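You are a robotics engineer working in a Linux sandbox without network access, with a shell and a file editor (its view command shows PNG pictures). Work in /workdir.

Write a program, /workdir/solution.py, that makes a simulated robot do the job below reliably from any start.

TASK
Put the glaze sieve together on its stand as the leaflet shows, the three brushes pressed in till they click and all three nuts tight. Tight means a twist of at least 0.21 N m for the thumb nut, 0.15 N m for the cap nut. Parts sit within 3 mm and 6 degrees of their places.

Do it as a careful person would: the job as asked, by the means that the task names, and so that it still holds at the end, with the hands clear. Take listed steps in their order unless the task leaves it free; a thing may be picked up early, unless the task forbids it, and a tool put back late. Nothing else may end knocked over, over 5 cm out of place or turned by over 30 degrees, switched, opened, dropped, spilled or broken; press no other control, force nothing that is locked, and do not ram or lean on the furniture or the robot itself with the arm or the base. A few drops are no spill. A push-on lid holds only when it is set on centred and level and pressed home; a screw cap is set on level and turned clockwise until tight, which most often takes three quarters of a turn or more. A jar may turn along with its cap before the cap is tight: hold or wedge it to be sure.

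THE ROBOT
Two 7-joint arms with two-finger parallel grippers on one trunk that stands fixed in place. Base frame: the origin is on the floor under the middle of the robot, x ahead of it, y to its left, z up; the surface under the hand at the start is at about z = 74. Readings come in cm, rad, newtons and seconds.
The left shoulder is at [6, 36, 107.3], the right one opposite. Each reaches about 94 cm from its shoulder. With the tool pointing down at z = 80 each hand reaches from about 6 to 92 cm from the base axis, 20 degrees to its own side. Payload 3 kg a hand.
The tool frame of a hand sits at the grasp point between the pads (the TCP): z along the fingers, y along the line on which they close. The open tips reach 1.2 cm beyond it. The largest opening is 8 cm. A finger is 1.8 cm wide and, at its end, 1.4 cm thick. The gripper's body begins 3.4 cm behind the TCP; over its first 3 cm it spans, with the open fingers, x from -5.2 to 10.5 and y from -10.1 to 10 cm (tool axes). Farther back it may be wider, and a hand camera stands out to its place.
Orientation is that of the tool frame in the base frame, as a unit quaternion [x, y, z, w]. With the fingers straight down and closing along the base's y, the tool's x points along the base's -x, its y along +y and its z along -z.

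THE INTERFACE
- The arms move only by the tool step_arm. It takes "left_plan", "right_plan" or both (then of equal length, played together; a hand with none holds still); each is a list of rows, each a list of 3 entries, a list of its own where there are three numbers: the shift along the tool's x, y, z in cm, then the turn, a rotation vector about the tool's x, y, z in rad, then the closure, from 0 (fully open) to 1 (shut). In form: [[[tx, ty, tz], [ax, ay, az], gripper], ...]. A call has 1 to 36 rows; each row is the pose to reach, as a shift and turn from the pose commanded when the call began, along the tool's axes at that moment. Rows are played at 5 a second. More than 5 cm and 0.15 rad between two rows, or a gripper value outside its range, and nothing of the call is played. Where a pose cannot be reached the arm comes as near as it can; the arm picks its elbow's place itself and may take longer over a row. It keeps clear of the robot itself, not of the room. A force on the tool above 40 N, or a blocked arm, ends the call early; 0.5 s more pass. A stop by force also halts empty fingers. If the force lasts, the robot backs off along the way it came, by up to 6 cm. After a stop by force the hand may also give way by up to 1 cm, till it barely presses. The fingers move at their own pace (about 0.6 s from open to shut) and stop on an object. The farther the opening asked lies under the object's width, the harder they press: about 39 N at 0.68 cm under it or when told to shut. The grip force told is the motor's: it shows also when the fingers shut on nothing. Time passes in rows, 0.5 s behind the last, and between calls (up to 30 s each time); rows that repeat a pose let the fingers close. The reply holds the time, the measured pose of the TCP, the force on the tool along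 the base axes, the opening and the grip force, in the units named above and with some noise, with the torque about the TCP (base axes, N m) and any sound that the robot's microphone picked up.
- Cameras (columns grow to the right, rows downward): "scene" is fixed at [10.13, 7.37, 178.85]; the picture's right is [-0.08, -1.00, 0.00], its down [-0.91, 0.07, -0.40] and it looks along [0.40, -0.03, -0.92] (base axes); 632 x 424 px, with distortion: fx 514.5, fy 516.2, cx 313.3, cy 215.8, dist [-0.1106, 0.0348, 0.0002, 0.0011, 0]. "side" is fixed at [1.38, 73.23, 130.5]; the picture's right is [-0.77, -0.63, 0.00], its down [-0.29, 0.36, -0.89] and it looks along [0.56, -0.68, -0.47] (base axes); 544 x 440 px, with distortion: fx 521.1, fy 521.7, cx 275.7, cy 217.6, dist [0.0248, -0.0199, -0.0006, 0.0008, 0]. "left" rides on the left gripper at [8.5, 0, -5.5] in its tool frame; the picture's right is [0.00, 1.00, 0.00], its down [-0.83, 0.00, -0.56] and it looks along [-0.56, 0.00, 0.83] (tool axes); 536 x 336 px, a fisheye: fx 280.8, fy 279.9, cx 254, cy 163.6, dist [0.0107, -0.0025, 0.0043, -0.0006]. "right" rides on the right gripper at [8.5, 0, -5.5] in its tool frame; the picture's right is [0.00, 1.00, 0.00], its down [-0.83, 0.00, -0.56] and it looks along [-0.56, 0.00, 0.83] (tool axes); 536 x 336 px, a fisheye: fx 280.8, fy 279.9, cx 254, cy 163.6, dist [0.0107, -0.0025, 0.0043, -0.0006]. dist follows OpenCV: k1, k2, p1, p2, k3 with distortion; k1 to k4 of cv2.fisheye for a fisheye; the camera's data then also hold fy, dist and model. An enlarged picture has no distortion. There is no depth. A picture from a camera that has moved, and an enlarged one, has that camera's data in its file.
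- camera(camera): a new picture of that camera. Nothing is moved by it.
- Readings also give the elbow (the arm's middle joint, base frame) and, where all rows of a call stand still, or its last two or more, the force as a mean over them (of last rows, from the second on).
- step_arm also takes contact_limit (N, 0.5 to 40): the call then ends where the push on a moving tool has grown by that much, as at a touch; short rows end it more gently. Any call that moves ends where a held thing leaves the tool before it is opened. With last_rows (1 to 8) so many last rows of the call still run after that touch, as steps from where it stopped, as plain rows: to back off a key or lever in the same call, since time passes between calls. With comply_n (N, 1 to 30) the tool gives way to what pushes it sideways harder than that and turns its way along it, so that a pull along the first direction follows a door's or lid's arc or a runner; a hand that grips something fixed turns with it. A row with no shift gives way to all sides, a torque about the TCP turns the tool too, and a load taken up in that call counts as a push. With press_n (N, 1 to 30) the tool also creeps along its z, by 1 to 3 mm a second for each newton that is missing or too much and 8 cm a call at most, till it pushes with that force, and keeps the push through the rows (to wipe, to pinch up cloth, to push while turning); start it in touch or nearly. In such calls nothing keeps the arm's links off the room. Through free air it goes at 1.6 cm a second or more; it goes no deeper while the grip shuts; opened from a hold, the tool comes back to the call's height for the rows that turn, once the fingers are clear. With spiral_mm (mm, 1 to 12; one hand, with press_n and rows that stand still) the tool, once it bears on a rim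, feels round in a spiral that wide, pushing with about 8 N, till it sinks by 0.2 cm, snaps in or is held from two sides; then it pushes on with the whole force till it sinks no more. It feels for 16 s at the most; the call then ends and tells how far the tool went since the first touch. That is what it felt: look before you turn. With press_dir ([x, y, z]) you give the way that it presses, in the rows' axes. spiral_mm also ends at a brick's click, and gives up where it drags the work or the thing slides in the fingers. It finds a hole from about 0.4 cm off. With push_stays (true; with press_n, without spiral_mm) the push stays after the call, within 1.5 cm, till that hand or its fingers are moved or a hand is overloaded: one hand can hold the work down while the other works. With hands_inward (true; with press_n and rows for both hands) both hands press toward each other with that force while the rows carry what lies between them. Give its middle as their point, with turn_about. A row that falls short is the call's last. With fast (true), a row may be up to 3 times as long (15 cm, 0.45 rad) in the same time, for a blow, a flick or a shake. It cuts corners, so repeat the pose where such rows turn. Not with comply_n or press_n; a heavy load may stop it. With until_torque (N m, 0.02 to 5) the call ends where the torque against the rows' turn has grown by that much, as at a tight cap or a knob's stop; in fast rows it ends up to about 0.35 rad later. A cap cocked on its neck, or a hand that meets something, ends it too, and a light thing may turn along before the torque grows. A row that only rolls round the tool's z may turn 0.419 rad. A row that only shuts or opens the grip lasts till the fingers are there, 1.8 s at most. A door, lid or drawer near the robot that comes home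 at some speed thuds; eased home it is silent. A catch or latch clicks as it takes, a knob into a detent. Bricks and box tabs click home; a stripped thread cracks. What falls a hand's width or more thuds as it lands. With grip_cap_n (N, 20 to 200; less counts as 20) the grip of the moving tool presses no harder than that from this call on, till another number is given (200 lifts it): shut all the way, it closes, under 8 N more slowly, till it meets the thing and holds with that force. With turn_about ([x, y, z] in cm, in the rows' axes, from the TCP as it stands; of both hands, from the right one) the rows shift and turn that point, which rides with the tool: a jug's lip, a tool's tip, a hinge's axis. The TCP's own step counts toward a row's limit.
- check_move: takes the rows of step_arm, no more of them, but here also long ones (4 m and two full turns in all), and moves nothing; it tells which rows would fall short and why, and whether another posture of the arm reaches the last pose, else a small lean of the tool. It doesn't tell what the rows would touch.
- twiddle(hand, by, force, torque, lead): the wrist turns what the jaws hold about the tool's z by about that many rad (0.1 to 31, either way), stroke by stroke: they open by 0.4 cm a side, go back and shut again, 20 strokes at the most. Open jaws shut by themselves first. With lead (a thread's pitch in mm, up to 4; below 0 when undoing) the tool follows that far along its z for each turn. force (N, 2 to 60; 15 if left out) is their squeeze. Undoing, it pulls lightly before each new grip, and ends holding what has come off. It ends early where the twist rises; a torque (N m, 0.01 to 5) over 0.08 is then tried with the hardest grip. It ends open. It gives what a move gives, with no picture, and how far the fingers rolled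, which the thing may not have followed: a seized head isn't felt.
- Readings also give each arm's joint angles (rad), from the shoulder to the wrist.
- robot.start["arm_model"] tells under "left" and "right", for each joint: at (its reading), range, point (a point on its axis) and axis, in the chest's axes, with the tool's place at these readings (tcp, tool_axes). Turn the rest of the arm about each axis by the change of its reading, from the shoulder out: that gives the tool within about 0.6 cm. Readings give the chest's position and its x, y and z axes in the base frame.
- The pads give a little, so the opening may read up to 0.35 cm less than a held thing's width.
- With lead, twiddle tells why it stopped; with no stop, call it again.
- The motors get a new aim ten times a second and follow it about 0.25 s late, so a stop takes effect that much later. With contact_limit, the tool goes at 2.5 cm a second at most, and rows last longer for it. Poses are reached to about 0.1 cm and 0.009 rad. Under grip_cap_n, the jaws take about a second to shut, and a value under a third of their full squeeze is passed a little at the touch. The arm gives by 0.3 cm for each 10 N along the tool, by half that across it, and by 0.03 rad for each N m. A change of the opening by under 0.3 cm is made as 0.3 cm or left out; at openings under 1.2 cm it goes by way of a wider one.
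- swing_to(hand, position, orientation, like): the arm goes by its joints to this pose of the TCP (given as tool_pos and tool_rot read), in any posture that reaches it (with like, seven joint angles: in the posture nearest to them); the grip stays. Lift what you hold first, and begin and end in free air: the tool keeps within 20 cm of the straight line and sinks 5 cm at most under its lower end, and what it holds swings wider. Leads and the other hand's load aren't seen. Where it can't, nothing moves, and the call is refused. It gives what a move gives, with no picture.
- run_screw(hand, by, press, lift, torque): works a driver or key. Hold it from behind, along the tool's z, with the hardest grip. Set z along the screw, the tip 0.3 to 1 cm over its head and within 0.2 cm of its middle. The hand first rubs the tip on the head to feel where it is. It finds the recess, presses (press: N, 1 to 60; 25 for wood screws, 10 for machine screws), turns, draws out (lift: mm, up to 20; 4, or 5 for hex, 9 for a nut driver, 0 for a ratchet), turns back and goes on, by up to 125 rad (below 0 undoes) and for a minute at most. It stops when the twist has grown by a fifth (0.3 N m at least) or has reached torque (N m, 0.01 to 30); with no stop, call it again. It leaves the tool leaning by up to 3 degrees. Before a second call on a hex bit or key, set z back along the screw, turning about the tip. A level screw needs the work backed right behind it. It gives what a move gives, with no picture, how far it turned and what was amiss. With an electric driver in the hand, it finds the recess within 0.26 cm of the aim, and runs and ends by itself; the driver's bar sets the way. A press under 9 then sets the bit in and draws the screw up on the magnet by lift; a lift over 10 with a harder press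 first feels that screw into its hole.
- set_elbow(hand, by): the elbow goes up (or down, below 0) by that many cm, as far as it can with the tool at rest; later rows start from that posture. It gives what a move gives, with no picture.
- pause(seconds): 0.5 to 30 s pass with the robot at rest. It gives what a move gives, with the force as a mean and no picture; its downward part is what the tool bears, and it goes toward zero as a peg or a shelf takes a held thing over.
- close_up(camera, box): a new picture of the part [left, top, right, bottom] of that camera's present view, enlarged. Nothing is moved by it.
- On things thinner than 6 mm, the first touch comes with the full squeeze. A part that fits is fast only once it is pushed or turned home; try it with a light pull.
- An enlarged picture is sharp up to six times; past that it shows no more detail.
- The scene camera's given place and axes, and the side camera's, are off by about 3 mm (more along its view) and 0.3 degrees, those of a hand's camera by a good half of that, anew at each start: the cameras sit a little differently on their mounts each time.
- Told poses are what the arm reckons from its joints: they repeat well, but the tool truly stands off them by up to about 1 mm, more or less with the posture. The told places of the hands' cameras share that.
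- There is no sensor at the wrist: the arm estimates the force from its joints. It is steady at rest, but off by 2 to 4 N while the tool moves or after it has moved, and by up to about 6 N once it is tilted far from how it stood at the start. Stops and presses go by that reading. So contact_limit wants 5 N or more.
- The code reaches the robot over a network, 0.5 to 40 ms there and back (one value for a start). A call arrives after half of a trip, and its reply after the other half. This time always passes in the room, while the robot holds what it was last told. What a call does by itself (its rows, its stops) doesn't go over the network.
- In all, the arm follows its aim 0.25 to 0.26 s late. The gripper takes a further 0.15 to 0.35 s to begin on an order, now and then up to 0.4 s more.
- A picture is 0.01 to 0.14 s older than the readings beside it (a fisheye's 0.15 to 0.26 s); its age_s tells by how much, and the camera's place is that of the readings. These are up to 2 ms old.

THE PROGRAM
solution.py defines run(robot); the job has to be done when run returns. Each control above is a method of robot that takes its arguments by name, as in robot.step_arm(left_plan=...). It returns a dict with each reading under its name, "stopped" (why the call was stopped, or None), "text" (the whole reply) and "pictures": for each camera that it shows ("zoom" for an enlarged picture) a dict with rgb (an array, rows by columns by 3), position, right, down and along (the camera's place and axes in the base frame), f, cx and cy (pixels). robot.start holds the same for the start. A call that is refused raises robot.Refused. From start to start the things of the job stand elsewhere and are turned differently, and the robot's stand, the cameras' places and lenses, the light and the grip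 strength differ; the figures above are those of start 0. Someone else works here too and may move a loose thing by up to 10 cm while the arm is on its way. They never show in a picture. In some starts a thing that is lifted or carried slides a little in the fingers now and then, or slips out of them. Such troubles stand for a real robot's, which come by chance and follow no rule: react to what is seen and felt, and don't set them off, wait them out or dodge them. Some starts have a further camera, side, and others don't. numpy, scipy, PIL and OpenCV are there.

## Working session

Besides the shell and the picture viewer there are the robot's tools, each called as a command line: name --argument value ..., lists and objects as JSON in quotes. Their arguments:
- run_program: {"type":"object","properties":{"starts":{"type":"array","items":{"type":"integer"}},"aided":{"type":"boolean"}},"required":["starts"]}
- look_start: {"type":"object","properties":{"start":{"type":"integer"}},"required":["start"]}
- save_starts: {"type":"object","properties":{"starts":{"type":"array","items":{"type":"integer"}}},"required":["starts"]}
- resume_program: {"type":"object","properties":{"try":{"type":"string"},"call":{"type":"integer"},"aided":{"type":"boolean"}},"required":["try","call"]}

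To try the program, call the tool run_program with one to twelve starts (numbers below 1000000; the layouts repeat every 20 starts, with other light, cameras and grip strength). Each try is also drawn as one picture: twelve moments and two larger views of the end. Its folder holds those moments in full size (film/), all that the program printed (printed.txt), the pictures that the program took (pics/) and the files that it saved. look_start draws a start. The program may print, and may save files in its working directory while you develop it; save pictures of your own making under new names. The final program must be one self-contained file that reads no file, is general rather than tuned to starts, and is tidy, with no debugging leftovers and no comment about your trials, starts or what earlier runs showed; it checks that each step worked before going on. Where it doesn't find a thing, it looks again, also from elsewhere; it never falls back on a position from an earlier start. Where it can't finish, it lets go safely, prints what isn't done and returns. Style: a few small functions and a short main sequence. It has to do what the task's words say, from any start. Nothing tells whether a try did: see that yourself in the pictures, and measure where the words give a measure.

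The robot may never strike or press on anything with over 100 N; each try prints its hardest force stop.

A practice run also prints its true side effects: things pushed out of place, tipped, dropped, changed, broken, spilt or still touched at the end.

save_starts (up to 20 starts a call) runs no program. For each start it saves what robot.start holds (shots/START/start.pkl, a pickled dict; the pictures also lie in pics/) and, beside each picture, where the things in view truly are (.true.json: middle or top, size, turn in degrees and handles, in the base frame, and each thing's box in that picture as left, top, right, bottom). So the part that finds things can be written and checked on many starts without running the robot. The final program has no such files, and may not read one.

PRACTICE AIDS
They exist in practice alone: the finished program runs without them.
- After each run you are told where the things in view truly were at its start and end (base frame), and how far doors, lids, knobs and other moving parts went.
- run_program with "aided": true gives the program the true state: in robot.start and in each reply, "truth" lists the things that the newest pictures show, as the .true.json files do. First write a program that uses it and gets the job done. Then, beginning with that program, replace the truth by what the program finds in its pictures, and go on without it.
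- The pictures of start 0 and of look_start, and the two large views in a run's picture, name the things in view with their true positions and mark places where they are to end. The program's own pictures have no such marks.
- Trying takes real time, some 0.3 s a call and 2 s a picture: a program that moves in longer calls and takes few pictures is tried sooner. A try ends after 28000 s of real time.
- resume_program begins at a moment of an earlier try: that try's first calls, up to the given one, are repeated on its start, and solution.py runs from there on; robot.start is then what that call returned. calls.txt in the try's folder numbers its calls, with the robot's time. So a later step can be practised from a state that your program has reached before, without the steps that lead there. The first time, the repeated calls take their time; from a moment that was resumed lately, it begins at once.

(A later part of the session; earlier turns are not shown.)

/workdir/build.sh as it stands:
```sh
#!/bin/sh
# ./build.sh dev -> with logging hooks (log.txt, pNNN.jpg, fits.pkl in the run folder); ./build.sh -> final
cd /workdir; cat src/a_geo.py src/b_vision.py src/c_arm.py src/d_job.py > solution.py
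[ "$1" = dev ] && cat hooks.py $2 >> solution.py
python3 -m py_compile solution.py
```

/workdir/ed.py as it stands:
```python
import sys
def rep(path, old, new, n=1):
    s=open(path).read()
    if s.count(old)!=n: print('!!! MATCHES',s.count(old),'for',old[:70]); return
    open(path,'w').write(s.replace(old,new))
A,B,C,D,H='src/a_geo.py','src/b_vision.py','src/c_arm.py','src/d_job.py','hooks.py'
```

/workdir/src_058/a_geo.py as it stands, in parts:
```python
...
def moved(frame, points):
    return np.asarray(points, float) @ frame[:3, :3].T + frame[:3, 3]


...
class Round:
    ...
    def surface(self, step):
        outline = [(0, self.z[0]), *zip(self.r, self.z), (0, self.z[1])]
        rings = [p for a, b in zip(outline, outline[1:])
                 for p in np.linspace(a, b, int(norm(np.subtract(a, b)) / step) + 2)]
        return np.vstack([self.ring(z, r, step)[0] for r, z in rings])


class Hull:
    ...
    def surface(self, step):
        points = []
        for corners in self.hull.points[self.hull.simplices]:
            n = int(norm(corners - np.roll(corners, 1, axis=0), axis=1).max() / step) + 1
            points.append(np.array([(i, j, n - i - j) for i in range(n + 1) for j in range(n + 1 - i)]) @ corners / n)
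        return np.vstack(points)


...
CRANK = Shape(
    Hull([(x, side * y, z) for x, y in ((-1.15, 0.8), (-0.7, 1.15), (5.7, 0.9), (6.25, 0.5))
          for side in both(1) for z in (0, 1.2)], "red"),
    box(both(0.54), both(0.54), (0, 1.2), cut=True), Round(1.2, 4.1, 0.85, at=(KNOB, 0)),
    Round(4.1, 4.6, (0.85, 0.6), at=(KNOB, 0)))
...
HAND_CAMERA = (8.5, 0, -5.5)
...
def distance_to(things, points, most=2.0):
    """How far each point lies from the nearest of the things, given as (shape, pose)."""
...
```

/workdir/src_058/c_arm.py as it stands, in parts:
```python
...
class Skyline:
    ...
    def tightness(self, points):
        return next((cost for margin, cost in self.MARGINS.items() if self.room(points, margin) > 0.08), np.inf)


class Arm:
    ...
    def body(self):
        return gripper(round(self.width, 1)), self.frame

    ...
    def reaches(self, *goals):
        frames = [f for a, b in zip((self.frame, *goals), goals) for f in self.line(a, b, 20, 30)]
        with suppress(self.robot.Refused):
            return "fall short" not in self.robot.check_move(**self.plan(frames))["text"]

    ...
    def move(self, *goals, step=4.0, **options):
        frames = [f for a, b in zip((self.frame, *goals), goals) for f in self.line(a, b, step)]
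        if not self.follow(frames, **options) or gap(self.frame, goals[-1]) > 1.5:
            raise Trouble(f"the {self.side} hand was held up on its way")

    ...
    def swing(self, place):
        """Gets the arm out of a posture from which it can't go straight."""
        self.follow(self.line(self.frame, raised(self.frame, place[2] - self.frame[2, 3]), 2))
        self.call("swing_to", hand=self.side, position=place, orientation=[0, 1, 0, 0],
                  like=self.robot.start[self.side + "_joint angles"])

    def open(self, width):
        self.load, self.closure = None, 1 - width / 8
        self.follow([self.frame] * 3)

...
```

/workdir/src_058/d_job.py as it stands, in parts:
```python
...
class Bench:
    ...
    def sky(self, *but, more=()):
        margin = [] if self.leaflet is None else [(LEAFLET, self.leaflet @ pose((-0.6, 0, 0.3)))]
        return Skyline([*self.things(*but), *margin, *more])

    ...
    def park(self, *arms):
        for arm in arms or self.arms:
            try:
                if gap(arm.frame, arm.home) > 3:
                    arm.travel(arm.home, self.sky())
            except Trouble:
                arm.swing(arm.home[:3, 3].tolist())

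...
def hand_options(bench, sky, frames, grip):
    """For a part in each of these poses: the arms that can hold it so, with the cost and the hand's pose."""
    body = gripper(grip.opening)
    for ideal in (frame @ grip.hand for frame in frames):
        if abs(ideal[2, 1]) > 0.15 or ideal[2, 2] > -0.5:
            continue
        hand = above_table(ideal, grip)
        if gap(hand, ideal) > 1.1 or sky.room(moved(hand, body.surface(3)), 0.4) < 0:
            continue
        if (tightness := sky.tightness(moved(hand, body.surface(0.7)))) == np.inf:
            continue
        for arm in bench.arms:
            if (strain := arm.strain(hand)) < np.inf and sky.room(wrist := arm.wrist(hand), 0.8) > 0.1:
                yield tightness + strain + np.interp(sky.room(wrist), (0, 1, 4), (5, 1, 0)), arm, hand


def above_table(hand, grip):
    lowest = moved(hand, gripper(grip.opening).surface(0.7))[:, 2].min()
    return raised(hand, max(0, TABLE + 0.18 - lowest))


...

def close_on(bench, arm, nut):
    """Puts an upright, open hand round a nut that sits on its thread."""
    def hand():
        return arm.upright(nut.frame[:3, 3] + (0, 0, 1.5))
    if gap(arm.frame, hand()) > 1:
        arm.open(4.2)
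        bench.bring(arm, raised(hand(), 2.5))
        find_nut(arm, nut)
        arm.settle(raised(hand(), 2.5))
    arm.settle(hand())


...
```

```bash
cd /workdir && cat > /tmp/e4.py <<'EOF'
from ed import *
rep(D,'''        if (tightness := sky.tightness(moved(hand, body.surface(0.7)))) == np.inf:
''','''        if (tightness := sky.tightness(moved(hand, body.surface(0.7)))) == np.inf or behind_knob(bench, hand):
''',1)
rep(D,'''def above_table(hand, grip):
''','''def behind_knob(bench, hand):
    """Whether the knob of the mounted crank stands between a hand's camera and its fingers."""
    return any(distance_to([(CRANK, part.frame)], moved(hand, np.linspace(0, HAND_CAMERA, 20))).min() < 1
               for part in bench.mounted if part.kind.shape is CRANK)


def above_table(hand, grip):
''',1)
rep(D,'''    close_on(bench, arm, nut)
    helper.open(3.4)
    helper.move(*way, step=2.5)
''','''    close_on(bench, arm, nut)
    if not helper.reaches(*way, at_knob):
        helper.swing(helper.home[:3, 3])
    helper.open(3.4)
    helper.move(*way, step=2.5)
''',1)
rep(D,"arm.swing(arm.home[:3, 3].tolist())","arm.swing(arm.home[:3, 3])",1)
rep(C,"position=place, orientation","position=list(map(float, place)), orientation",1)
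EOF
PYTHONPATH=. python3 /tmp/e4.py && ./build.sh dev && cat bench3.py | head -50
```

```text
from bench1 import *
for f in ('a_geo','b_vision','c_arm','d_job'): exec(open(f'/workdir/src/{f}.py').read())
def mkarm(side):
    a=Arm.__new__(Arm); a.side=side; a.sign=1 if side=='left' else -1; a.shoulder=np.array([6,36*a.sign,107.3]); a.home=pose((35,55*a.sign,110),0,180); a.load=None
    a.readings={side+'_tool_pos':a.home[:3,3],side+'_tool_rot':[0,1,0,0],side+'_width':4}; a.reaches=lambda *g:all(norm(a.wrist_joint(f)[0]-a.shoulder)<69 for f in g); return a
def synth(k):
    from scipy.spatial import cKDTree
    r=np.random.default_rng(k); b=mkbench(k%20); old=b.stand
    b.stand=pose(r.uniform(50.5,68.5)*heading(r.uniform(-14,14))+(0,0,74),r.uniform(-13,13)); b.leaflet=b.stand@pose((r.uniform(20.5,24),r.uniform(-10,10),0),r.uniform(-6,6))
    xy=lambda s,f:moved(f,s.surface())[:,:2]; trees=[(cKDTree(xy(STAND,b.stand)),.4),(cKDTree(xy(LEAFLET,b.leaflet)),2.3)]
    for p in b.loose:
        for n in range(2000):
            m=moved(inv(old),p.middle)+np.r_[r.uniform(-1,1,2)*(3+n/10),0]; yaw=yaw_of(p.frame)-yaw_of(old)+r.uniform(-8,8) if p.kind.name=='bridge' else r.uniform(0,360)
            f=b.stand@pose(m*(1,1,0))@p.kind.lying(yaw); P=xy(p.kind.shape,f)
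            if m[0]>-20 and -41<m[1]<38 and min(norm((moved(b.stand,m)-a.shoulder)[:2]) for a in b.arms)<84 and all(t.query(P[::2])[0].min()>g for t,g in trees): break
        p.frame=f; trees.append((cKDTree(P),2.3))
    b.spots=[on_table((p.middle+q.middle)/2) for p,q in combinations(b.loose,2)]; return b
def mkbench(k):
    if k>=20: return synth(k)
    T,S=layout(k); b=Bench.__new__(Bench); b.arms=[mkarm('left'),mkarm('right')]; b.stand=S; b.mounted=[]; b.tried=[]; b.loose=[Part(KINDS[KN[t['name']]],tpose(t)) for t in T]
    try: b.leaflet=pickle.load(open(f'data/leaf{k}.pkl','rb'))
    except FileNotFoundError:
        sc,_=scene_set(k+20); b.leaflet=scan(Picture(sc),LEAFLET,[pose(yaw=y) for y in range(-32,32,2)],S[:3,3]+(22,0,0),18)[0][1]; pickle.dump(b.leaflet,open(f'data/leaf{k}.pkl','wb'))
    b.spots=[on_table((p.middle+q.middle)/2) for p,q in combinations(b.loose,2)]; return b
LOG=[]
def vis(b,plan):
    part,eye=plan.part,moved(plan.pick,HAND_CAMERA); least=max(part.top+1.5-moved(plan.pick,gripper(plan.grip.opening).surface())[:,2].min(),TABLE+9-eye[2]); h=viewing_height(b,plan)
    def share(h):
        p=Picture.__new__(Picture); p.eye=eye+(0,0,h); s=part.kind.shape
        return p.unhidden(moved(part.frame,s.surface(s.radius/2)),b.things(part)+[(gripper(plan.grip.opening),raised(plan.pick,h))],35).mean()
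    return '[+%d %.2f>%.2f]'%(h-least+.1,share(least),share(h)) if h>least or share(h)<.7 else ''
def pick_up(b,plan):
    LOG.append('%s%d'%(plan.arm.side[0],round(plan.arm.coordinates(plan.pick)[5]))+('(%d)'%plan.cost)*int(plan.cost>7)+vis(b,plan)); b.loose.remove(plan.part); b.plan=plan; return True
def stand_down(b,arm,place):
    p=b.plan.part; p.frame=place@inv(b.plan.pick)@p.frame; b.loose.append(p); LOG.append('>'+p.kind.name[:2]+'>')
def slide(b,p): p.part.frame=p.place@inv(p.grip.hand); LOG.append('slide%s,%s(%d)>'%((p.place-p.pick)[:2,3].round(),p.arm.side[0],p.cost))
if __name__=='__main__':
  for k in (range(int(sys.argv[1]),20,2) if len(sys.argv)==2 else map(int,sys.argv[2:])):
    b=mkbench(k); out=[]
    for name,at,yaw in [('screen',(0,0),0),('rotor',(0,0),60)]+[('brush',3.3*heading(a)[:2],0) for a in (60,180,300)]+[('hopper',(0,0),0),('bridge',(0,0),90),('bush',(0,0),0),('thumb nut',(0,9.7),0),('thumb nut',(0,-9.7),0),('crank',(0,0),(-30,90,210)[k%3]),('cap nut',(0,0),0)]:
        seat=b.stand@pose((*at,KINDS[name].seat),yaw); s=name[:2]+':'
        try:
            LOG.clear(); bring_forward(b); s=''.join(LOG).upper()+s; LOG.clear(); part=fetch(b,name,seat).part; b.loose.append(part); s+=''.join(LOG)
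        except Trouble as e: s+='FAIL'; part=min((p for p in b.loose if p.kind.name==name),key=lambda p:gap(p.frame,b.stand)); s+=str(part.middle[:2].round())+str(moved(inv(b.stand),part.middle)[:2].round())
        b.loose.remove(part); part.frame=seat; b.mounted.append(part); out.append(s)
    print(k,*out,flush=True)
```

```bash
cd /workdir && export OMP_NUM_THREADS=1; (timeout 560 python3 bench3.py 0 > /tmp/b0.txt 2>&1 & timeout 560 python3 bench3.py 1 > /tmp/b1.txt 2>&1; wait); cat /tmp/b0.txt /tmp/b1.txt | awk '{print $1, $(NF-1), $NF}' | tr '\n' ';'; grep -c FAIL /tmp/b0.txt /tmp/b1.txt
```

```text
0 cr:r0>cr>l10 ca:l-10;2 cr:r0 ca:l-20;4 cr:r0>cr>r0 ca:r0;6 cr:r0>cr>l0 ca:l-10;8 cr:l0>cr>r10 ca:l-35;10 cr:r0>cr>r10 ca:r-10;12 cr:r0 ca:r-10;14 cr:r0 ca:r-10;16 cr:r0 ca:r-10;18 cr:r0>cr>r0 ca:l-20;1 cr:l0>cr>r0 ca:l-20;3 cr:r0>cr>r0 ca:r-20;5 cr:l0 ca:l-10;7 cr:r0 ca:l-10;9 cr:r-20>cr>l0 ca:l-10;11 cr:l0 ca:r-20;13 cr:r10(8) ca:l-10;15 cr:r0 ca:l-27;17 cr:l-10>cr>l10 ca:l-10;19 cr:r-20>cr>r0 ca:r-10;/tmp/b0.txt:0
/tmp/b1.txt:0
```

run_program --starts '[1100,1104,1105,1107,1108,1109,1110,1111,1115,1116,1119,1128]'

```text
start 1100: the program ran to its end; ended at 1444 s after 650 calls; force stops 0; side effects: none; picture: runs/060_start1100/film.png
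truly, at the start (base frame, cm): mesh screen middle [35.0, 27.4, 75.8], turned 96.0 degrees; brush rotor middle [45.6, -13.3, 78.9], turned -34.0 degrees; sieve hopper middle [54.1, 33.9, 77.0], turned -86.0 degrees; sieve bridge middle [73.4, -25.5, 74.6], turned 150.0 degrees; brass bush middle [50.0, -30.1, 75.1], turned 29.0 degrees; sieve crank middle [68.9, 4.3, 76.3], turned -108.0 degrees; sieve brush middle [62.5, 11.1, 75.7], turned -116.0 degrees; sieve brush middle [65.8, -7.3, 75.7], turned -179.0 degrees; sieve brush middle [57.0, -12.2, 75.7], turned 117.0 degrees; thumb nut middle [59.9, 21.5, 74.7], turned -22.0 degrees; thumb nut middle [38.2, 9.0, 74.7], turned -146.0 degrees; cap nut middle [36.2, 2.5, 74.9], turned -9.0 degrees; catch bowl middle [50.6, 8.0, 76.3], turned 6.0 degrees
truly, at the end (base frame, cm): mesh screen middle [50.7, 8.1, 82.2], turned 83.0 degrees; brush rotor middle [51.5, 8.1, 87.1], turned -87.0 degrees; sieve hopper middle [50.6, 8.0, 84.0], turned -107.0 degrees; sieve bridge middle [50.7, 8.0, 87.6], turned -84.0 degrees; brass bush middle [50.7, 8.1, 88.2], turned 80.0 degrees; sieve crank middle [51.1, 5.6, 91.9], turned -81.0 degrees; sieve brush middle [54.0, 8.3, 82.6], turned -99.0 degrees; sieve brush middle [49.2, 5.1, 82.6], turned 3.0 degrees; sieve brush middle [48.9, 10.8, 82.6], turned 174.0 degrees; thumb nut middle [49.6, 17.6, 89.0], turned 30.0 degrees; thumb nut middle [51.7, -1.6, 89.0], turned 180.0 degrees; cap nut middle [50.7, 8.1, 91.7], turned 162.0 degrees
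The sieve is together.
real 1800 s

start 1104: the program ran to its end; ended at 1740 s after 680 calls; force stops 0; side effects: none; picture: runs/060_start1104/film.png
truly, at the start (base frame, cm): mesh screen middle [63.2, 14.9, 75.8], turned 180.0 degrees; brush rotor middle [61.3, -38.4, 78.9], turned -45.0 degrees; sieve hopper middle [79.4, 4.9, 77.0], turned -104.0 degrees; sieve bridge middle [73.9, -40.4, 74.6], turned -87.0 degrees; brass bush middle [45.7, -51.1, 75.1], turned 153.0 degrees; sieve crank middle [46.7, -5.9, 76.3], turned -96.0 degrees; sieve brush middle [45.2, -22.5, 75.7], turned 6.0 degrees; sieve brush middle [53.1, -21.2, 75.7], turned 98.0 degrees; sieve brush middle [79.1, -23.8, 75.7], turned 178.0 degrees; thumb nut middle [74.0, -22.1, 74.7], turned -140.0 degrees; thumb nut middle [81.6, -8.0, 74.7], turned -87.0 degrees; cap nut middle [49.0, 12.1, 74.9], turned -9.0 degrees; catch bowl middle [63.8, -13.4, 76.3], turned -12.0 degrees
truly, at the end (base frame, cm): mesh screen middle [63.8, -13.5, 82.2], turned -176.0 degrees; brush rotor middle [64.6, -13.8, 87.1], turned -108.0 degrees; sieve hopper middle [63.7, -13.5, 84.0], turned -106.0 degrees; sieve bridge middle [63.8, -13.4, 87.6], turned -102.0 degrees; brass bush middle [63.8, -13.5, 88.1], turned -171.0 degrees; sieve crank middle [63.3, -16.0, 91.9], turned -103.0 degrees; sieve brush middle [63.1, -10.3, 82.6], turned 49.0 degrees; sieve brush middle [66.9, -14.5, 82.6], turned 71.0 degrees; sieve brush middle [61.4, -15.7, 82.6], turned 70.0 degrees; thumb nut middle [61.7, -22.9, 89.0], turned 163.0 degrees; thumb nut middle [65.9, -3.9, 89.0], turned -112.0 degrees; cap nut middle [63.8, -13.5, 91.7], turned -153.0 degrees
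The sieve is together.
real 2088 s

start 1105: the program ran to its end; ended at 1511 s after 678 calls; force stops 1, the hardest at 40 N; side effects: none; picture: runs/060_start1105/film.png
truly, at the start (base frame, cm): mesh screen middle [51.7, 46.2, 75.8], turned -114.0 degrees; brush rotor middle [55.0, -12.0, 78.9], turned -59.0 degrees; sieve hopper middle [72.7, 34.9, 77.0], turned 111.0 degrees; sieve bridge middle [70.8, -29.8, 74.6], turned 143.0 degrees; brass bush middle [54.2, -22.2, 75.1], turned 115.0 degrees; sieve crank middle [78.2, 10.4, 76.3], turned 97.0 degrees; sieve brush middle [58.6, -2.2, 75.7], turned -8.0 degrees; sieve brush middle [48.2, 8.5, 75.7], turned -162.0 degrees; sieve brush middle [76.4, 1.7, 75.7], turned 42.0 degrees; thumb nut middle [53.6, 24.4, 74.7], turned -163.0 degrees; thumb nut middle [48.0, 25.4, 74.7], turned 31.0 degrees; cap nut middle [82.3, -8.3, 74.9], turned -55.0 degrees; catch bowl middle [66.7, 12.1, 76.3], turned 2.0 degrees
truly, at the end (base frame, cm): mesh screen middle [66.7, 12.0, 82.2], turned -141.0 degrees; brush rotor middle [67.5, 12.0, 87.1], turned -91.0 degrees; sieve hopper middle [66.8, 12.0, 84.0], turned 138.0 degrees; sieve bridge middle [66.8, 12.0, 87.6], turned -88.0 degrees; brass bush middle [66.7, 12.0, 88.2], turned 94.0 degrees; sieve crank middle [66.9, 9.5, 91.9], turned -86.0 degrees; sieve brush middle [70.0, 11.9, 82.6], turned 112.0 degrees; sieve brush middle [65.1, 14.9, 82.7], turned -4.0 degrees; sieve brush middle [65.0, 9.2, 82.6], turned 120.0 degrees; thumb nut middle [66.4, 21.8, 89.0], turned 118.0 degrees; thumb nut middle [67.1, 2.4, 89.0], turned -23.0 degrees; cap nut middle [66.7, 11.9, 91.7], turned 61.0 degrees
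Mishap: the left hand was held up on its way.
The sieve is together.
real 1967 s

start 1107: the program ran to its end; ended at 1571 s after 739 calls; force stops 2, the hardest at 85 N; side effects: none; picture: runs/060_start1107/film.png
truly, at the start (base frame, cm): mesh screen middle [38.6, 37.7, 75.8], turned 13.0 degrees; brush rotor middle [43.6, -11.4, 78.9], turned -125.0 degrees; sieve hopper middle [56.8, 35.4, 77.0], turned -95.0 degrees; sieve bridge middle [53.6, -14.3, 74.6], turned -96.0 degrees; brass bush middle [39.2, -25.9, 75.1], turned -158.0 degrees; sieve crank middle [68.8, -19.2, 76.3], turned -177.0 degrees; sieve brush middle [30.6, -25.4, 75.7], turned 155.0 degrees; sieve brush middle [42.1, 2.2, 75.7], turned 151.0 degrees; sieve brush middle [69.0, -11.9, 75.7], turned -54.0 degrees; thumb nut middle [61.5, -2.0, 74.7], turned 43.0 degrees; thumb nut middle [60.5, 5.2, 74.7], turned 128.0 degrees; cap nut middle [65.1, 22.6, 74.9], turned -103.0 degrees; leaflet middle [78.1, 14.9, 87.3], turned -90.0 degrees; catch bowl middle [50.7, 12.3, 76.3], turned -1.0 degrees
truly, at the end (base frame, cm): mesh screen middle [50.6, 12.4, 82.2], turned -6.0 degrees; brush rotor middle [51.4, 12.3, 87.1], turned -93.0 degrees; sieve hopper middle [50.6, 12.3, 84.0], turned -93.0 degrees; sieve bridge middle [50.6, 12.4, 87.6], turned -91.0 degrees; brass bush middle [50.6, 12.4, 88.1], turned -116.0 degrees; sieve crank middle [50.7, 9.9, 91.9], turned -88.0 degrees; sieve brush middle [53.9, 12.2, 82.6], turned 120.0 degrees; sieve brush middle [49.1, 15.3, 82.6], turned 27.0 degrees; sieve brush middle [48.8, 9.6, 82.6], turned -2.0 degrees; thumb nut middle [50.8, 22.0, 89.0], turned -25.0 degrees; thumb nut middle [50.5, 2.6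, 89.0], turned -149.0 degrees; cap nut middle [50.6, 12.4, 91.7], turned 56.0 degrees
Mishap: the right hand was held up on its way.
The sieve is together.
real 1982 s

start 1108: the program ran to its end; ended at 2190 s after 1225 calls; force stops 0; side effects: none; picture: runs/060_start1108/film.png
truly, at the start (base frame, cm): mesh screen middle [51.3, 29.6, 75.8], turned -103.0 degrees; brush rotor middle [41.6, -1.3, 78.9], turned 176.0 degrees; sieve hopper middle [71.9, 38.7, 77.0], turned -93.0 degrees; sieve bridge middle [69.8, -19.4, 74.6], turned -39.0 degrees; brass bush middle [53.9, -23.4, 75.1], turned -133.0 degrees; sieve crank middle [72.4, 22.9, 76.3], turned 38.0 degrees; sieve brush middle [38.4, -23.4, 75.7], turned 7.0 degrees; sieve brush middle [49.1, 10.4, 75.7], turned -4.0 degrees; sieve brush middle [46.1, -17.8, 75.7], turned -127.0 degrees; thumb nut middle [62.3, -1.8, 74.7], turned 70.0 degrees; thumb nut middle [44.6, 20.1, 74.7], turned 158.0 degrees; cap nut middle [49.3, 16.9, 74.9], turned 105.0 degrees; catch bowl middle [60.7, 13.2, 76.3], turned -13.0 degrees
truly, at the end (base frame, cm): mesh screen middle [60.7, 13.3, 82.2], turned -117.0 degrees; brush rotor middle [61.5, 13.1, 87.1], turned -106.0 degrees; sieve hopper middle [60.7, 13.2, 84.0], turned -104.0 degrees; sieve bridge middle [60.7, 13.3, 87.6], turned 77.0 degrees; brass bush middle [60.7, 13.3, 88.2], turned -119.0 degrees; sieve crank middle [60.3, 10.8, 91.9], turned -101.0 degrees; sieve brush middle [58.4, 11.0, 82.6], turned -176.0 degrees; sieve brush middle [59.9, 16.5, 82.6], turned -86.0 degrees; sieve brush middle [63.9, 12.4, 82.6], turned 40.0 degrees; thumb nut middle [62.8, 22.7, 89.0], turned -121.0 degrees; thumb nut middle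 [58.5, 3.7, 89.0], turned 158.0 degrees; cap nut middle [60.7, 13.3, 91.7], turned 52.0 degrees
Mishap: the brush slipped out of the fingers.
Mishap: the bush slipped out of the fingers.
Mishap: the bush slipped out of the fingers.
Mishap: the bush slipped out of the fingers.
Mishap: no hand can get at the thumb nut.
Mishap: the crank slipped out of the fingers.
The sieve is together.
real 2627 s

start 1109: the program ran to its end; ended at 1587 s after 675 calls; force stops 0; side effects: none; picture: runs/060_start1109/film.png
truly, at the start (base frame, cm): mesh screen middle [48.3, 28.8, 75.8], turned 98.0 degrees; brush rotor middle [44.7, -12.8, 78.9], turned -4.0 degrees; sieve hopper middle [68.2, 31.4, 77.0], turned 92.0 degrees; sieve bridge middle [71.6, -24.9, 74.6], turned -97.0 degrees; brass bush middle [59.7, -25.3, 75.1], turned 77.0 degrees; sieve crank middle [85.7, -24.2, 76.3], turned -160.0 degrees; sieve brush middle [42.1, -24.2, 75.7], turned -106.0 degrees; sieve brush middle [53.0, -33.9, 75.7], turned 165.0 degrees; sieve brush middle [73.2, -4.3, 75.7], turned -53.0 degrees; thumb nut middle [48.2, 9.9, 74.7], turned -39.0 degrees; thumb nut middle [55.0, -13.6, 74.7], turned 105.0 degrees; cap nut middle [45.5, 5.2, 74.9], turned -3.0 degrees; catch bowl middle [63.1, 4.3, 76.3], turned -5.0 degrees
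truly, at the end (base frame, cm): mesh screen middle [63.2, 4.2, 82.2], turned 83.0 degrees; brush rotor middle [64.0, 4.1, 87.1], turned -100.0 degrees; sieve hopper middle [63.1, 4.3, 84.0], turned 69.0 degrees; sieve bridge middle [63.1, 4.2, 87.6], turned -95.0 degrees; brass bush middle [63.2, 4.2, 88.2], turned 101.0 degrees; sieve crank middle [62.9, 1.7, 91.9], turned -95.0 degrees; sieve brush middle [62.0, 7.3, 82.6], turned -54.0 degrees; sieve brush middle [61.0, 1.7, 82.6], turned -16.0 degrees; sieve brush middle [66.4, 3.6, 82.6], turned 4.0 degrees; thumb nut middle [64.0, 13.9, 89.0], turned -142.0 degrees; thumb nut middle [62.2, -5.4, 89.0], turned 97.0 degrees; cap nut middle [63.2, 4.2, 91.7], turned -96.0 degrees
Mishap: the bush slipped out of the fingers.
Mishap: the crank is not where it was.
The sieve is together.
real 1941 s

start 1110: the program ran to its end; ended at 1624 s after 1283 calls; force stops 0; side effects: none; picture: runs/060_start1110/film.png
truly, at the start (base frame, cm): mesh screen middle [49.1, 31.5, 75.8], turned -13.0 degrees; brush rotor middle [39.4, -20.0, 78.9], turned 61.0 degrees; sieve hopper middle [67.1, 18.9, 77.0], turned -16.0 degrees; sieve bridge middle [61.4, -20.9, 74.6], turned -180.0 degrees; brass bush middle [47.3, -26.6, 75.1], turned 155.0 degrees; sieve crank middle [72.9, -38.3, 76.3], turned -152.0 degrees; sieve brush middle [48.7, -32.1, 75.7], turned -120.0 degrees; sieve brush middle [72.4, -1.8, 75.7], turned -143.0 degrees; sieve brush middle [62.8, -38.3, 75.7], turned 79.0 degrees; thumb nut middle [44.0, 8.4, 74.7], turned 161.0 degrees; thumb nut middle [43.2, 1.0, 74.7], turned 123.0 degrees; cap nut middle [68.8, 4.2, 74.9], turned -27.0 degrees; catch bowl middle [57.4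, -2.3, 76.3], turned -11.0 degrees; leaflet middle [90.6, -2.0, 87.3], turned -99.0 degrees
truly, at the end (base frame, cm): mesh screen middle [57.4, -2.4, 82.2], turned -34.0 degrees; brush rotor middle [56.7, -2.2, 87.1], turned 77.0 degrees; sieve hopper middle [67.1, 18.9, 77.0], turned -16.0 degrees; sieve bridge middle [61.4, -20.9, 74.6], turned -180.0 degrees; brass bush middle [47.3, -26.6, 75.1], turned 155.0 degrees; sieve crank middle [72.9, -38.3, 76.3], turned -152.0 degrees; sieve brush middle [54.2, -1.6, 82.6], turned -11.0 degrees; sieve brush middle [59.7, 0.0, 82.6], turned -44.0 degrees; sieve brush middle [54.4, -20.0, 76.9], turned -180.0 degrees; thumb nut middle [44.0, 8.4, 74.7], turned 161.0 degrees; thumb nut middle [43.2, 1.0, 74.7], turned 123.0 degrees; cap nut middle [42.0, -9.4, 74.9], turned -6.0 degrees
Mishap: the brush slipped out of the fingers.
Mishap: the brush is nowhere to be seen.
Mishap: the brush is nowhere to be seen.
Mishap: the brush is nowhere to be seen.
Mishap: the brush is nowhere to be seen.
Mishap: the brush is nowhere to be seen.
Mishap: the brush is nowhere to be seen.
Stopped: this step keeps going wrong. Not done: brush 3, pressing brush 3 in, hopper, bridge, bush, pressing the bush in, left thumb nut, tightening the left thumb nut, right thumb nut, tightening the right thumb nut, crank, cap nut, tightening the cap nut, turning the crank to the right.
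real 1909 s

start 1111: the program ran to its end; ended at 1513 s after 660 calls; force stops 0; side effects: none; picture: runs/060_start1111/film.png
truly, at the start (base frame, cm): mesh screen middle [48.5, 24.3, 75.8], turned -4.0 degrees; brush rotor middle [54.7, -33.2, 78.9], turned 140.0 degrees; sieve hopper middle [65.3, 28.7, 77.0], turned 99.0 degrees; sieve bridge middle [73.0, -24.2, 74.6], turned -53.0 degrees; brass bush middle [86.4, -18.4, 75.1], turned -94.0 degrees; sieve crank middle [52.4, -12.9, 76.3], turned -116.0 degrees; sieve brush middle [79.9, 18.5, 75.7], turned -163.0 degrees; sieve brush middle [53.3, 5.9, 75.7], turned -151.0 degrees; sieve brush middle [56.2, -21.0, 75.7], turned 47.0 degrees; thumb nut middle [42.3, 10.9, 74.7], turned -9.0 degrees; thumb nut middle [53.1, -1.5, 74.7], turned -179.0 degrees; cap nut middle [70.9, -8.6, 74.9], turned -55.0 degrees; catch bowl middle [63.0, 7.1, 76.3], turned 9.0 degrees
truly, at the end (base frame, cm): mesh screen middle [62.9, 7.1, 82.2], turned 6.0 degrees; brush rotor middle [63.8, 7.2, 87.1], turned -84.0 degrees; sieve hopper middle [63.0, 7.2, 84.0], turned 132.0 degrees; sieve bridge middle [62.9, 7.1, 87.6], turned 99.0 degrees; brass bush middle [63.0, 7.1, 88.2], turned -167.0 degrees; sieve crank middle [63.4, 4.6, 91.9], turned -79.0 degrees; sieve brush middle [66.2, 7.4, 82.6], turned 40.0 degrees; sieve brush middle [61.6, 4.1, 82.6], turned -84.0 degrees; sieve brush middle [61.0, 9.8, 82.6], turned 90.0 degrees; thumb nut middle [64.6, -2.5, 89.0], turned 26.0 degrees; thumb nut middle [61.5, 16.7, 89.0], turned 155.0 degrees; cap nut middle [63.0, 7.1, 91.7], turned 26.0 degrees
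The sieve is together.
real 1844 s

start 1115: the program ran to its end; ended at 1400 s after 591 calls; force stops 0; side effects: none; picture: runs/060_start1115/film.png
truly, at the start (base frame, cm): mesh screen middle [43.0, 28.6, 75.8], turned 159.0 degrees; brush rotor middle [38.4, -10.7, 78.9], turned 177.0 degrees; sieve hopper middle [63.3, 36.3, 77.0], turned 163.0 degrees; sieve bridge middle [60.8, -28.5, 74.6], turned 97.0 degrees; brass bush middle [26.4, -10.5, 75.1], turned 21.0 degrees; sieve crank middle [36.6, -32.2, 76.3], turned -66.0 degrees; sieve brush middle [59.8, 10.4, 75.7], turned 178.0 degrees; sieve brush middle [38.1, -18.3, 75.7], turned 76.0 degrees; sieve brush middle [52.9, -34.8, 75.7], turned 75.0 degrees; thumb nut middle [67.1, 6.7, 74.7], turned -101.0 degrees; thumb nut middle [61.3, -7.0, 74.7], turned 1.0 degrees; cap nut middle [39.6, 5.2, 74.9], turned -119.0 degrees; leaflet middle [82.2, -10.6, 87.3], turned -100.0 degrees; catch bowl middle [51.8, -0.1, 76.3], turned -4.0 degrees
truly, at the end (base frame, cm): mesh screen middle [51.9, 0.0, 82.2], turned 155.0 degrees; brush rotor middle [52.7, -0.1, 87.1], turned -96.0 degrees; sieve hopper middle [51.9, -0.1, 84.0], turned 92.0 degrees; sieve bridge middle [51.9, 0.0, 87.6], turned 87.0 degrees; brass bush middle [51.9, 0.0, 88.2], turned 76.0 degrees; sieve crank middle [51.9, -2.6, 91.9], turned -91.0 degrees; sieve brush middle [50.5, 3.0, 82.7], turned -106.0 degrees; sieve brush middle [49.9, -2.7, 82.6], turned -109.0 degrees; sieve brush middle [55.1, -0.3, 82.6], turned 18.0 degrees; thumb nut middle [52.5, 9.6, 89.0], turned -41.0 degrees; thumb nut middle [51.2, -9.8, 89.0], turned -33.0 degrees; cap nut middle [51.9, -0.1, 91.7], turned -119.0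 degrees
The sieve is together.
real 1824 s

start 1116: the program ran to its end; ended at 1414 s after 614 calls; force stops 0; side effects: none; picture: runs/060_start1116/film.png
truly, at the start (base frame, cm): mesh screen middle [36.8, 13.2, 75.8], turned 1.0 degrees; brush rotor middle [33.0, -23.1, 78.9], turned 126.0 degrees; sieve hopper middle [57.1, 23.2, 77.0], turned 9.0 degrees; sieve bridge middle [67.4, -14.8, 74.6], turned 86.0 degrees; brass bush middle [56.1, -24.8, 75.1], turned -145.0 degrees; sieve crank middle [63.0, -33.8, 76.3], turned 60.0 degrees; sieve brush middle [57.4, -18.4, 75.7], turned -10.0 degrees; sieve brush middle [43.9, -41.6, 75.7], turned -79.0 degrees; sieve brush middle [43.0, -25.5, 75.7], turned 127.0 degrees; thumb nut middle [67.6, 3.3, 74.7], turned 141.0 degrees; thumb nut middle [32.0, 2.7, 74.7], turned -166.0 degrees; cap nut middle [48.6, -19.8, 74.9], turned -1.0 degrees; catch bowl middle [51.3, -3.1, 76.3], turned -6.0 degrees
truly, at the end (base frame, cm): mesh screen middle [51.4, -3.0, 82.2], turned 13.0 degrees; brush rotor middle [52.2, -3.2, 87.1], turned -102.0 degrees; sieve hopper middle [51.3, -3.1, 84.0], turned -44.0 degrees; sieve bridge middle [51.4, -3.0, 87.6], turned 84.0 degrees; brass bush middle [51.4, -3.0, 88.1], turned -112.0 degrees; sieve crank middle [51.1, -5.5, 91.9], turned -97.0 degrees; sieve brush middle [49.2, -5.5, 82.6], turned 108.0 degrees; sieve brush middle [50.4, 0.1, 82.6], turned 9.0 degrees; sieve brush middle [54.6, -3.7, 82.6], turned 53.0 degrees; thumb nut middle [52.3, 6.5, 89.0], turned 68.0 degrees; thumb nut middle [50.3, -12.8, 89.0], turned 143.0 degrees; cap nut middle [51.4, -3.0, 91.7], turned 132.0 degrees
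The sieve is together.
real 1759 s

start 1119: the program ran to its end; ended at 1498 s after 673 calls; force stops 0; side effects: none; picture: runs/060_start1119/film.png
truly, at the start (base frame, cm): mesh screen middle [45.5, 38.0, 75.8], turned -159.0 degrees; brush rotor middle [42.6, -32.4, 78.9], turned 173.0 degrees; sieve hopper middle [64.6, 28.5, 77.0], turned 66.0 degrees; sieve bridge middle [56.2, -34.7, 74.6], turned 87.0 degrees; brass bush middle [48.7, -14.2, 75.1], turned -137.0 degrees; sieve crank middle [43.8, -1.5, 76.3], turned 107.0 degrees; sieve brush middle [54.2, -8.3, 75.7], turned -50.0 degrees; sieve brush middle [79.8, -19.2, 75.7], turned -26.0 degrees; sieve brush middle [46.1, -24.2, 75.7], turned 86.0 degrees; thumb nut middle [42.2, -10.5, 74.7], turned -171.0 degrees; thumb nut middle [38.0, 9.9, 74.7], turned -161.0 degrees; cap nut middle [35.6, -10.5, 74.9], turned -138.0 degrees; catch bowl middle [55.4, 5.3, 76.3], turned -4.0 degrees; leaflet middle [87.7, 8.2, 87.3], turned -98.0 degrees
truly, at the end (base frame, cm): mesh screen middle [55.4, 5.2, 82.2], turned -166.0 degrees; brush rotor middle [56.2, 5.1, 87.1], turned -97.0 degrees; sieve hopper middle [55.3, 5.3, 84.0], turned 74.0 degrees; sieve bridge middle [55.4, 5.3, 87.6], turned 87.0 degrees; brass bush middle [55.4, 5.2, 88.1], turned -140.0 degrees; sieve crank middle [55.4, 2.7, 91.9], turned -91.0 degrees; sieve brush middle [53.5, 2.6, 82.6], turned -66.0 degrees; sieve brush middle [58.7, 4.8, 82.6], turned 47.0 degrees; sieve brush middle [54.1, 8.2, 82.6], turned 153.0 degrees; thumb nut middle [54.8, -4.4, 89.0], turned -132.0 degrees; thumb nut middle [56.0, 15.0, 89.0], turned -180.0 degrees; cap nut middle [55.4, 5.2, 91.7], turned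 -123.0 degrees
Mishap: the crank slipped out of the fingers.
The sieve is together.
real 1802 s

start 1128: the program ran to its end; ended at 1848 s after 960 calls; force stops 0; side effects: none; picture: runs/060_start1128/film.png
truly, at the start (base frame, cm): mesh screen middle [51.3, 29.7, 75.8], turned -103.0 degrees; brush rotor middle [41.6, -1.3, 78.9], turned 176.0 degrees; sieve hopper middle [71.9, 38.7, 77.0], turned -93.0 degrees; sieve bridge middle [69.8, -19.4, 74.6], turned -39.0 degrees; brass bush middle [53.9, -23.3, 75.1], turned -133.0 degrees; sieve crank middle [72.4, 23.0, 76.3], turned 38.0 degrees; sieve brush middle [38.4, -23.4, 75.7], turned 7.0 degrees; sieve brush middle [49.0, 10.4, 75.7], turned -4.0 degrees; sieve brush middle [46.1, -17.8, 75.7], turned -127.0 degrees; thumb nut middle [62.3, -1.8, 74.7], turned 70.0 degrees; thumb nut middle [44.6, 20.2, 74.7], turned 159.0 degrees; cap nut middle [49.3, 16.9, 74.9], turned 105.0 degrees; catch bowl middle [60.7, 13.2, 76.3], turned -13.0 degrees
truly, at the end (base frame, cm): mesh screen middle [60.6, 13.2, 82.2], turned -126.0 degrees; brush rotor middle [61.5, 13.0, 87.1], turned -106.0 degrees; sieve hopper middle [60.6, 13.2, 84.0], turned -104.0 degrees; sieve bridge middle [60.7, 13.2, 87.6], turned 78.0 degrees; brass bush middle [60.7, 13.2, 88.2], turned -94.0 degrees; sieve crank middle [60.2, 10.7, 91.9], turned -101.0 degrees; sieve brush middle [63.8, 12.3, 82.6], turned -141.0 degrees; sieve brush middle [59.8, 16.5, 82.7], turned -101.0 degrees; sieve brush middle [58.2, 11.0, 82.6], turned 29.0 degrees; thumb nut middle [58.5, 3.8, 89.0], turned 90.0 degrees; thumb nut middle [62.8, 22.7, 89.0], turned 151.0 degrees; cap nut middle [60.7, 13.1,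 91.7], turned -40.0 degrees
Mishap: the brush slipped out of the fingers.
Mishap: the brush slipped out of the fingers.
Mishap: the crank slipped out of the fingers.
Mishap: the crank slipped out of the fingers.
The sieve is together.
real 2146 s
```

```bash
cd /workdir && ./build.sh; cp -r src src_060; f() { sed "s/the force on the tool changed by as much as was asked.*/CONTACT/; s/  */ /g" | cut -c1-250; }; for k in 1107 1105; do echo == $k; grep -v " r3 " runs/060_start$k/log.txt | grep -B12 -A3 -m1 "free_hands" | f; done; grep "passed its limit" runs/060_start110[57]/log.txt | f; echo == 1110;  grep -v " r3 " runs/060_start1110/log.txt | grep -B8 -A1 -m1 "free_hands" | f
```

```text
== 1107
 260 114 elbow left [34.9, 54.87, 110.22] [ 2.17 0.71 -2.8 ]
 260 114 in_reach plan_to_open_spot 150 thumb nut 3.6 right [ 60. 5. 76. -10. 0. 10.] [ 42. -20. 76. 60. 0. 10.]
 262 117 elbow right [35.02, -55.01, 110.05] [-0.36 -0.67 -0.19]
 278 131 recognise p046 thumb nut r2 0.65 [60.37 5.23 74. ] y0.0 t0.0
 278 131 look_at ok 0.04
 282 138 pick_up ok
 293 145 step_arm 105 right {} [41.93, -19.38, 77.67] F [-0.8, 0.1, 0.0] w 2.85 ['stopped in row 23 (right hand): the force on the tool passed its limit at 85 N (the readings are from after the stop); the commanded pose is now the m']
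 293 145 stand_down TROUBLE the right hand was held up on its way
 312 161 step_arm 110 right {'contact_limit': 7} [60.36, 5.23, 75.61] F [-1.5, -0.4, 3.2] w 2.85 []
 318 165 recognise p047 thumb nut r2 0.65 [60.35 5.25 74. ] y0.0 t0.0
 318 165 look_at ok 0.04
 318 165 stand_down ok
 324 177 free_hands ok
 416 177 in_reach plan_to_open_spot 150 thumb nut 4.6 right [ 60. 5. 76. -10. 0. 10.] [ 36. -11. 76. 80. 0. 10.]
 427 228 recognise p080 thumb nut r2 0.64 [60.32 5.26 74. ] y0.0 t0.0
 427 228 look_at ok 0.05
== 1105
 697 539 fit find_seat p075 BRIDGE 0.80 [66.81 12.2 86.96] y-88.0 t0.0 d [ 0.07 0.06 -0.04] 
 697 539 aim goal [ 66.82 12.18 89.73 42.62 -0.25 -20.19] held [0.94 0.04 2.57]
 709 547 step_arm 366 right {'contact_limit': 10} [66.84, 12.21, 90.76] F [-1.9, 0.4, -1.4] w 2.91 ["stopped in row 34 (right hand): CONTACT
 731 555 step_arm 367 right {'press_n': 9} [66.49, 11.89, 89.87] F [0.3, 1.7, -0.1] w 2.88 ['the right tool went since the first touch: [-0.32, -0.32, -0.91]', 'stopped in row 10 (right hand): it sank and bears again, or is held from two sides; the c
 731 555 set_in ok
 735 559 fit is_seated p076 BUSH 0.92 [66.67 12.02 87.19] y-16.3 t2.7 d [-0.13 -0.18 0.19] 
 735 559 fit is_seated p076 BUSH 0.93 [66.67 12.02 87.19] y-16.3 t2.7 d [-0.14 -0.18 0.05] 
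 735 559 leave_seated ok
 735 559 === MOUNT pressing the bush in call 371
 741 571 elbow right [34.94, -54.89, 109.89] [-0.31 -0.68 -0.24]
 755 585 step_arm 381 left {'contact_limit': 26} [66.92, 12.2, 90.57] F [-1.6, 0.6, 5.8] w 2.16 ["stopped in row 18 (left hand): CONTACT
 757 586 step_arm 382 left {} [66.93, 12.18, 90.57] F [0.0, -0.4, 1.5] w 2.16 ['stopped in row 1 (left hand): the force on the tool passed its limit at 40 N (the readings are from after the stop); the commanded pose is now the mea']
 761 593 free_hands ok
 794 616 step_arm 403 left {'contact_limit': 26} [66.83, 12.19, 90.57] F [-0.7, -1.0, 2.2] w 2.16 ["stopped in row 19 (left hand): CONTACT
 796 618 === MOUNT left thumb nut call 404
 798 618 in_reach plan_to_seat 150 thumb nut 0.5 left [ 54. 24. 75. -50. 0. 0.] [ 66. 22. 90. -117. 0. 0.]
runs/060_start1105/log.txt: 757 586 step_arm 382 left {} [66.93, 12.18, 90.57] F [0.0, -0.4, 1.5] w 2.16 ['stopped in row 1 (left hand): the force on the tool passed its limit at 40 N (the readings are from after the stop); the commanded pose is now 
runs/060_start1107/log.txt: 293 145 step_arm 105 right {} [41.93, -19.38, 77.67] F [-0.8, 0.1, 0.0] w 2.85 ['stopped in row 23 (right hand): the force on the tool passed its limit at 85 N (the readings are from after the stop); the commanded pose is 
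runs/060_start1107/log.txt: 447 243 step_arm 167 right {'contact_limit': 7} [36.11, -11.4, 75.59] F [-0.5, 0.5, -1.2] w 2.85 ['stopped in row 9 (right hand): the force on the tool passed its limit at 40 N (the readings are from after the stop); the c
== 1110
 458 324 step_arm 225 right {'contact_limit': 22} [54.45, -1.61, 85.55] F [-0.8, -1.3, 1.9] w 0.0 ['heard: snap', "stopped in row 13 (right hand): CONTACT
 459 326 === MOUNT brush 3 call 226
 468 326 in_reach plan_to_seat 60 brush 3.3 right [ 63. -38. 77. 40. 0. 10.] [ 58. -5. 84. -72. 0. 10.]
 476 340 recognise p061 brush r2 0.78 [ 62.85 -38.21 74. ] y0.0 t0.0
 476 340 look_at ok 0.15
 479 344 pick_up ok
 483 349 step_arm 239 right {} [59.96, -17.26, 84.81] F [0.0, 0.3, -0.2] w 0.0 ['stopped in row 17 (right hand): the held thing left the tool; the commanded pose is now the measured one']
 483 349 set_in TROUBLE the brush slipped out of the fingers
 488 359 free_hands ok
 579 433 elbow right [34.84, -54.97, 110.1] [-0.19 -0.7 -0.34]
```

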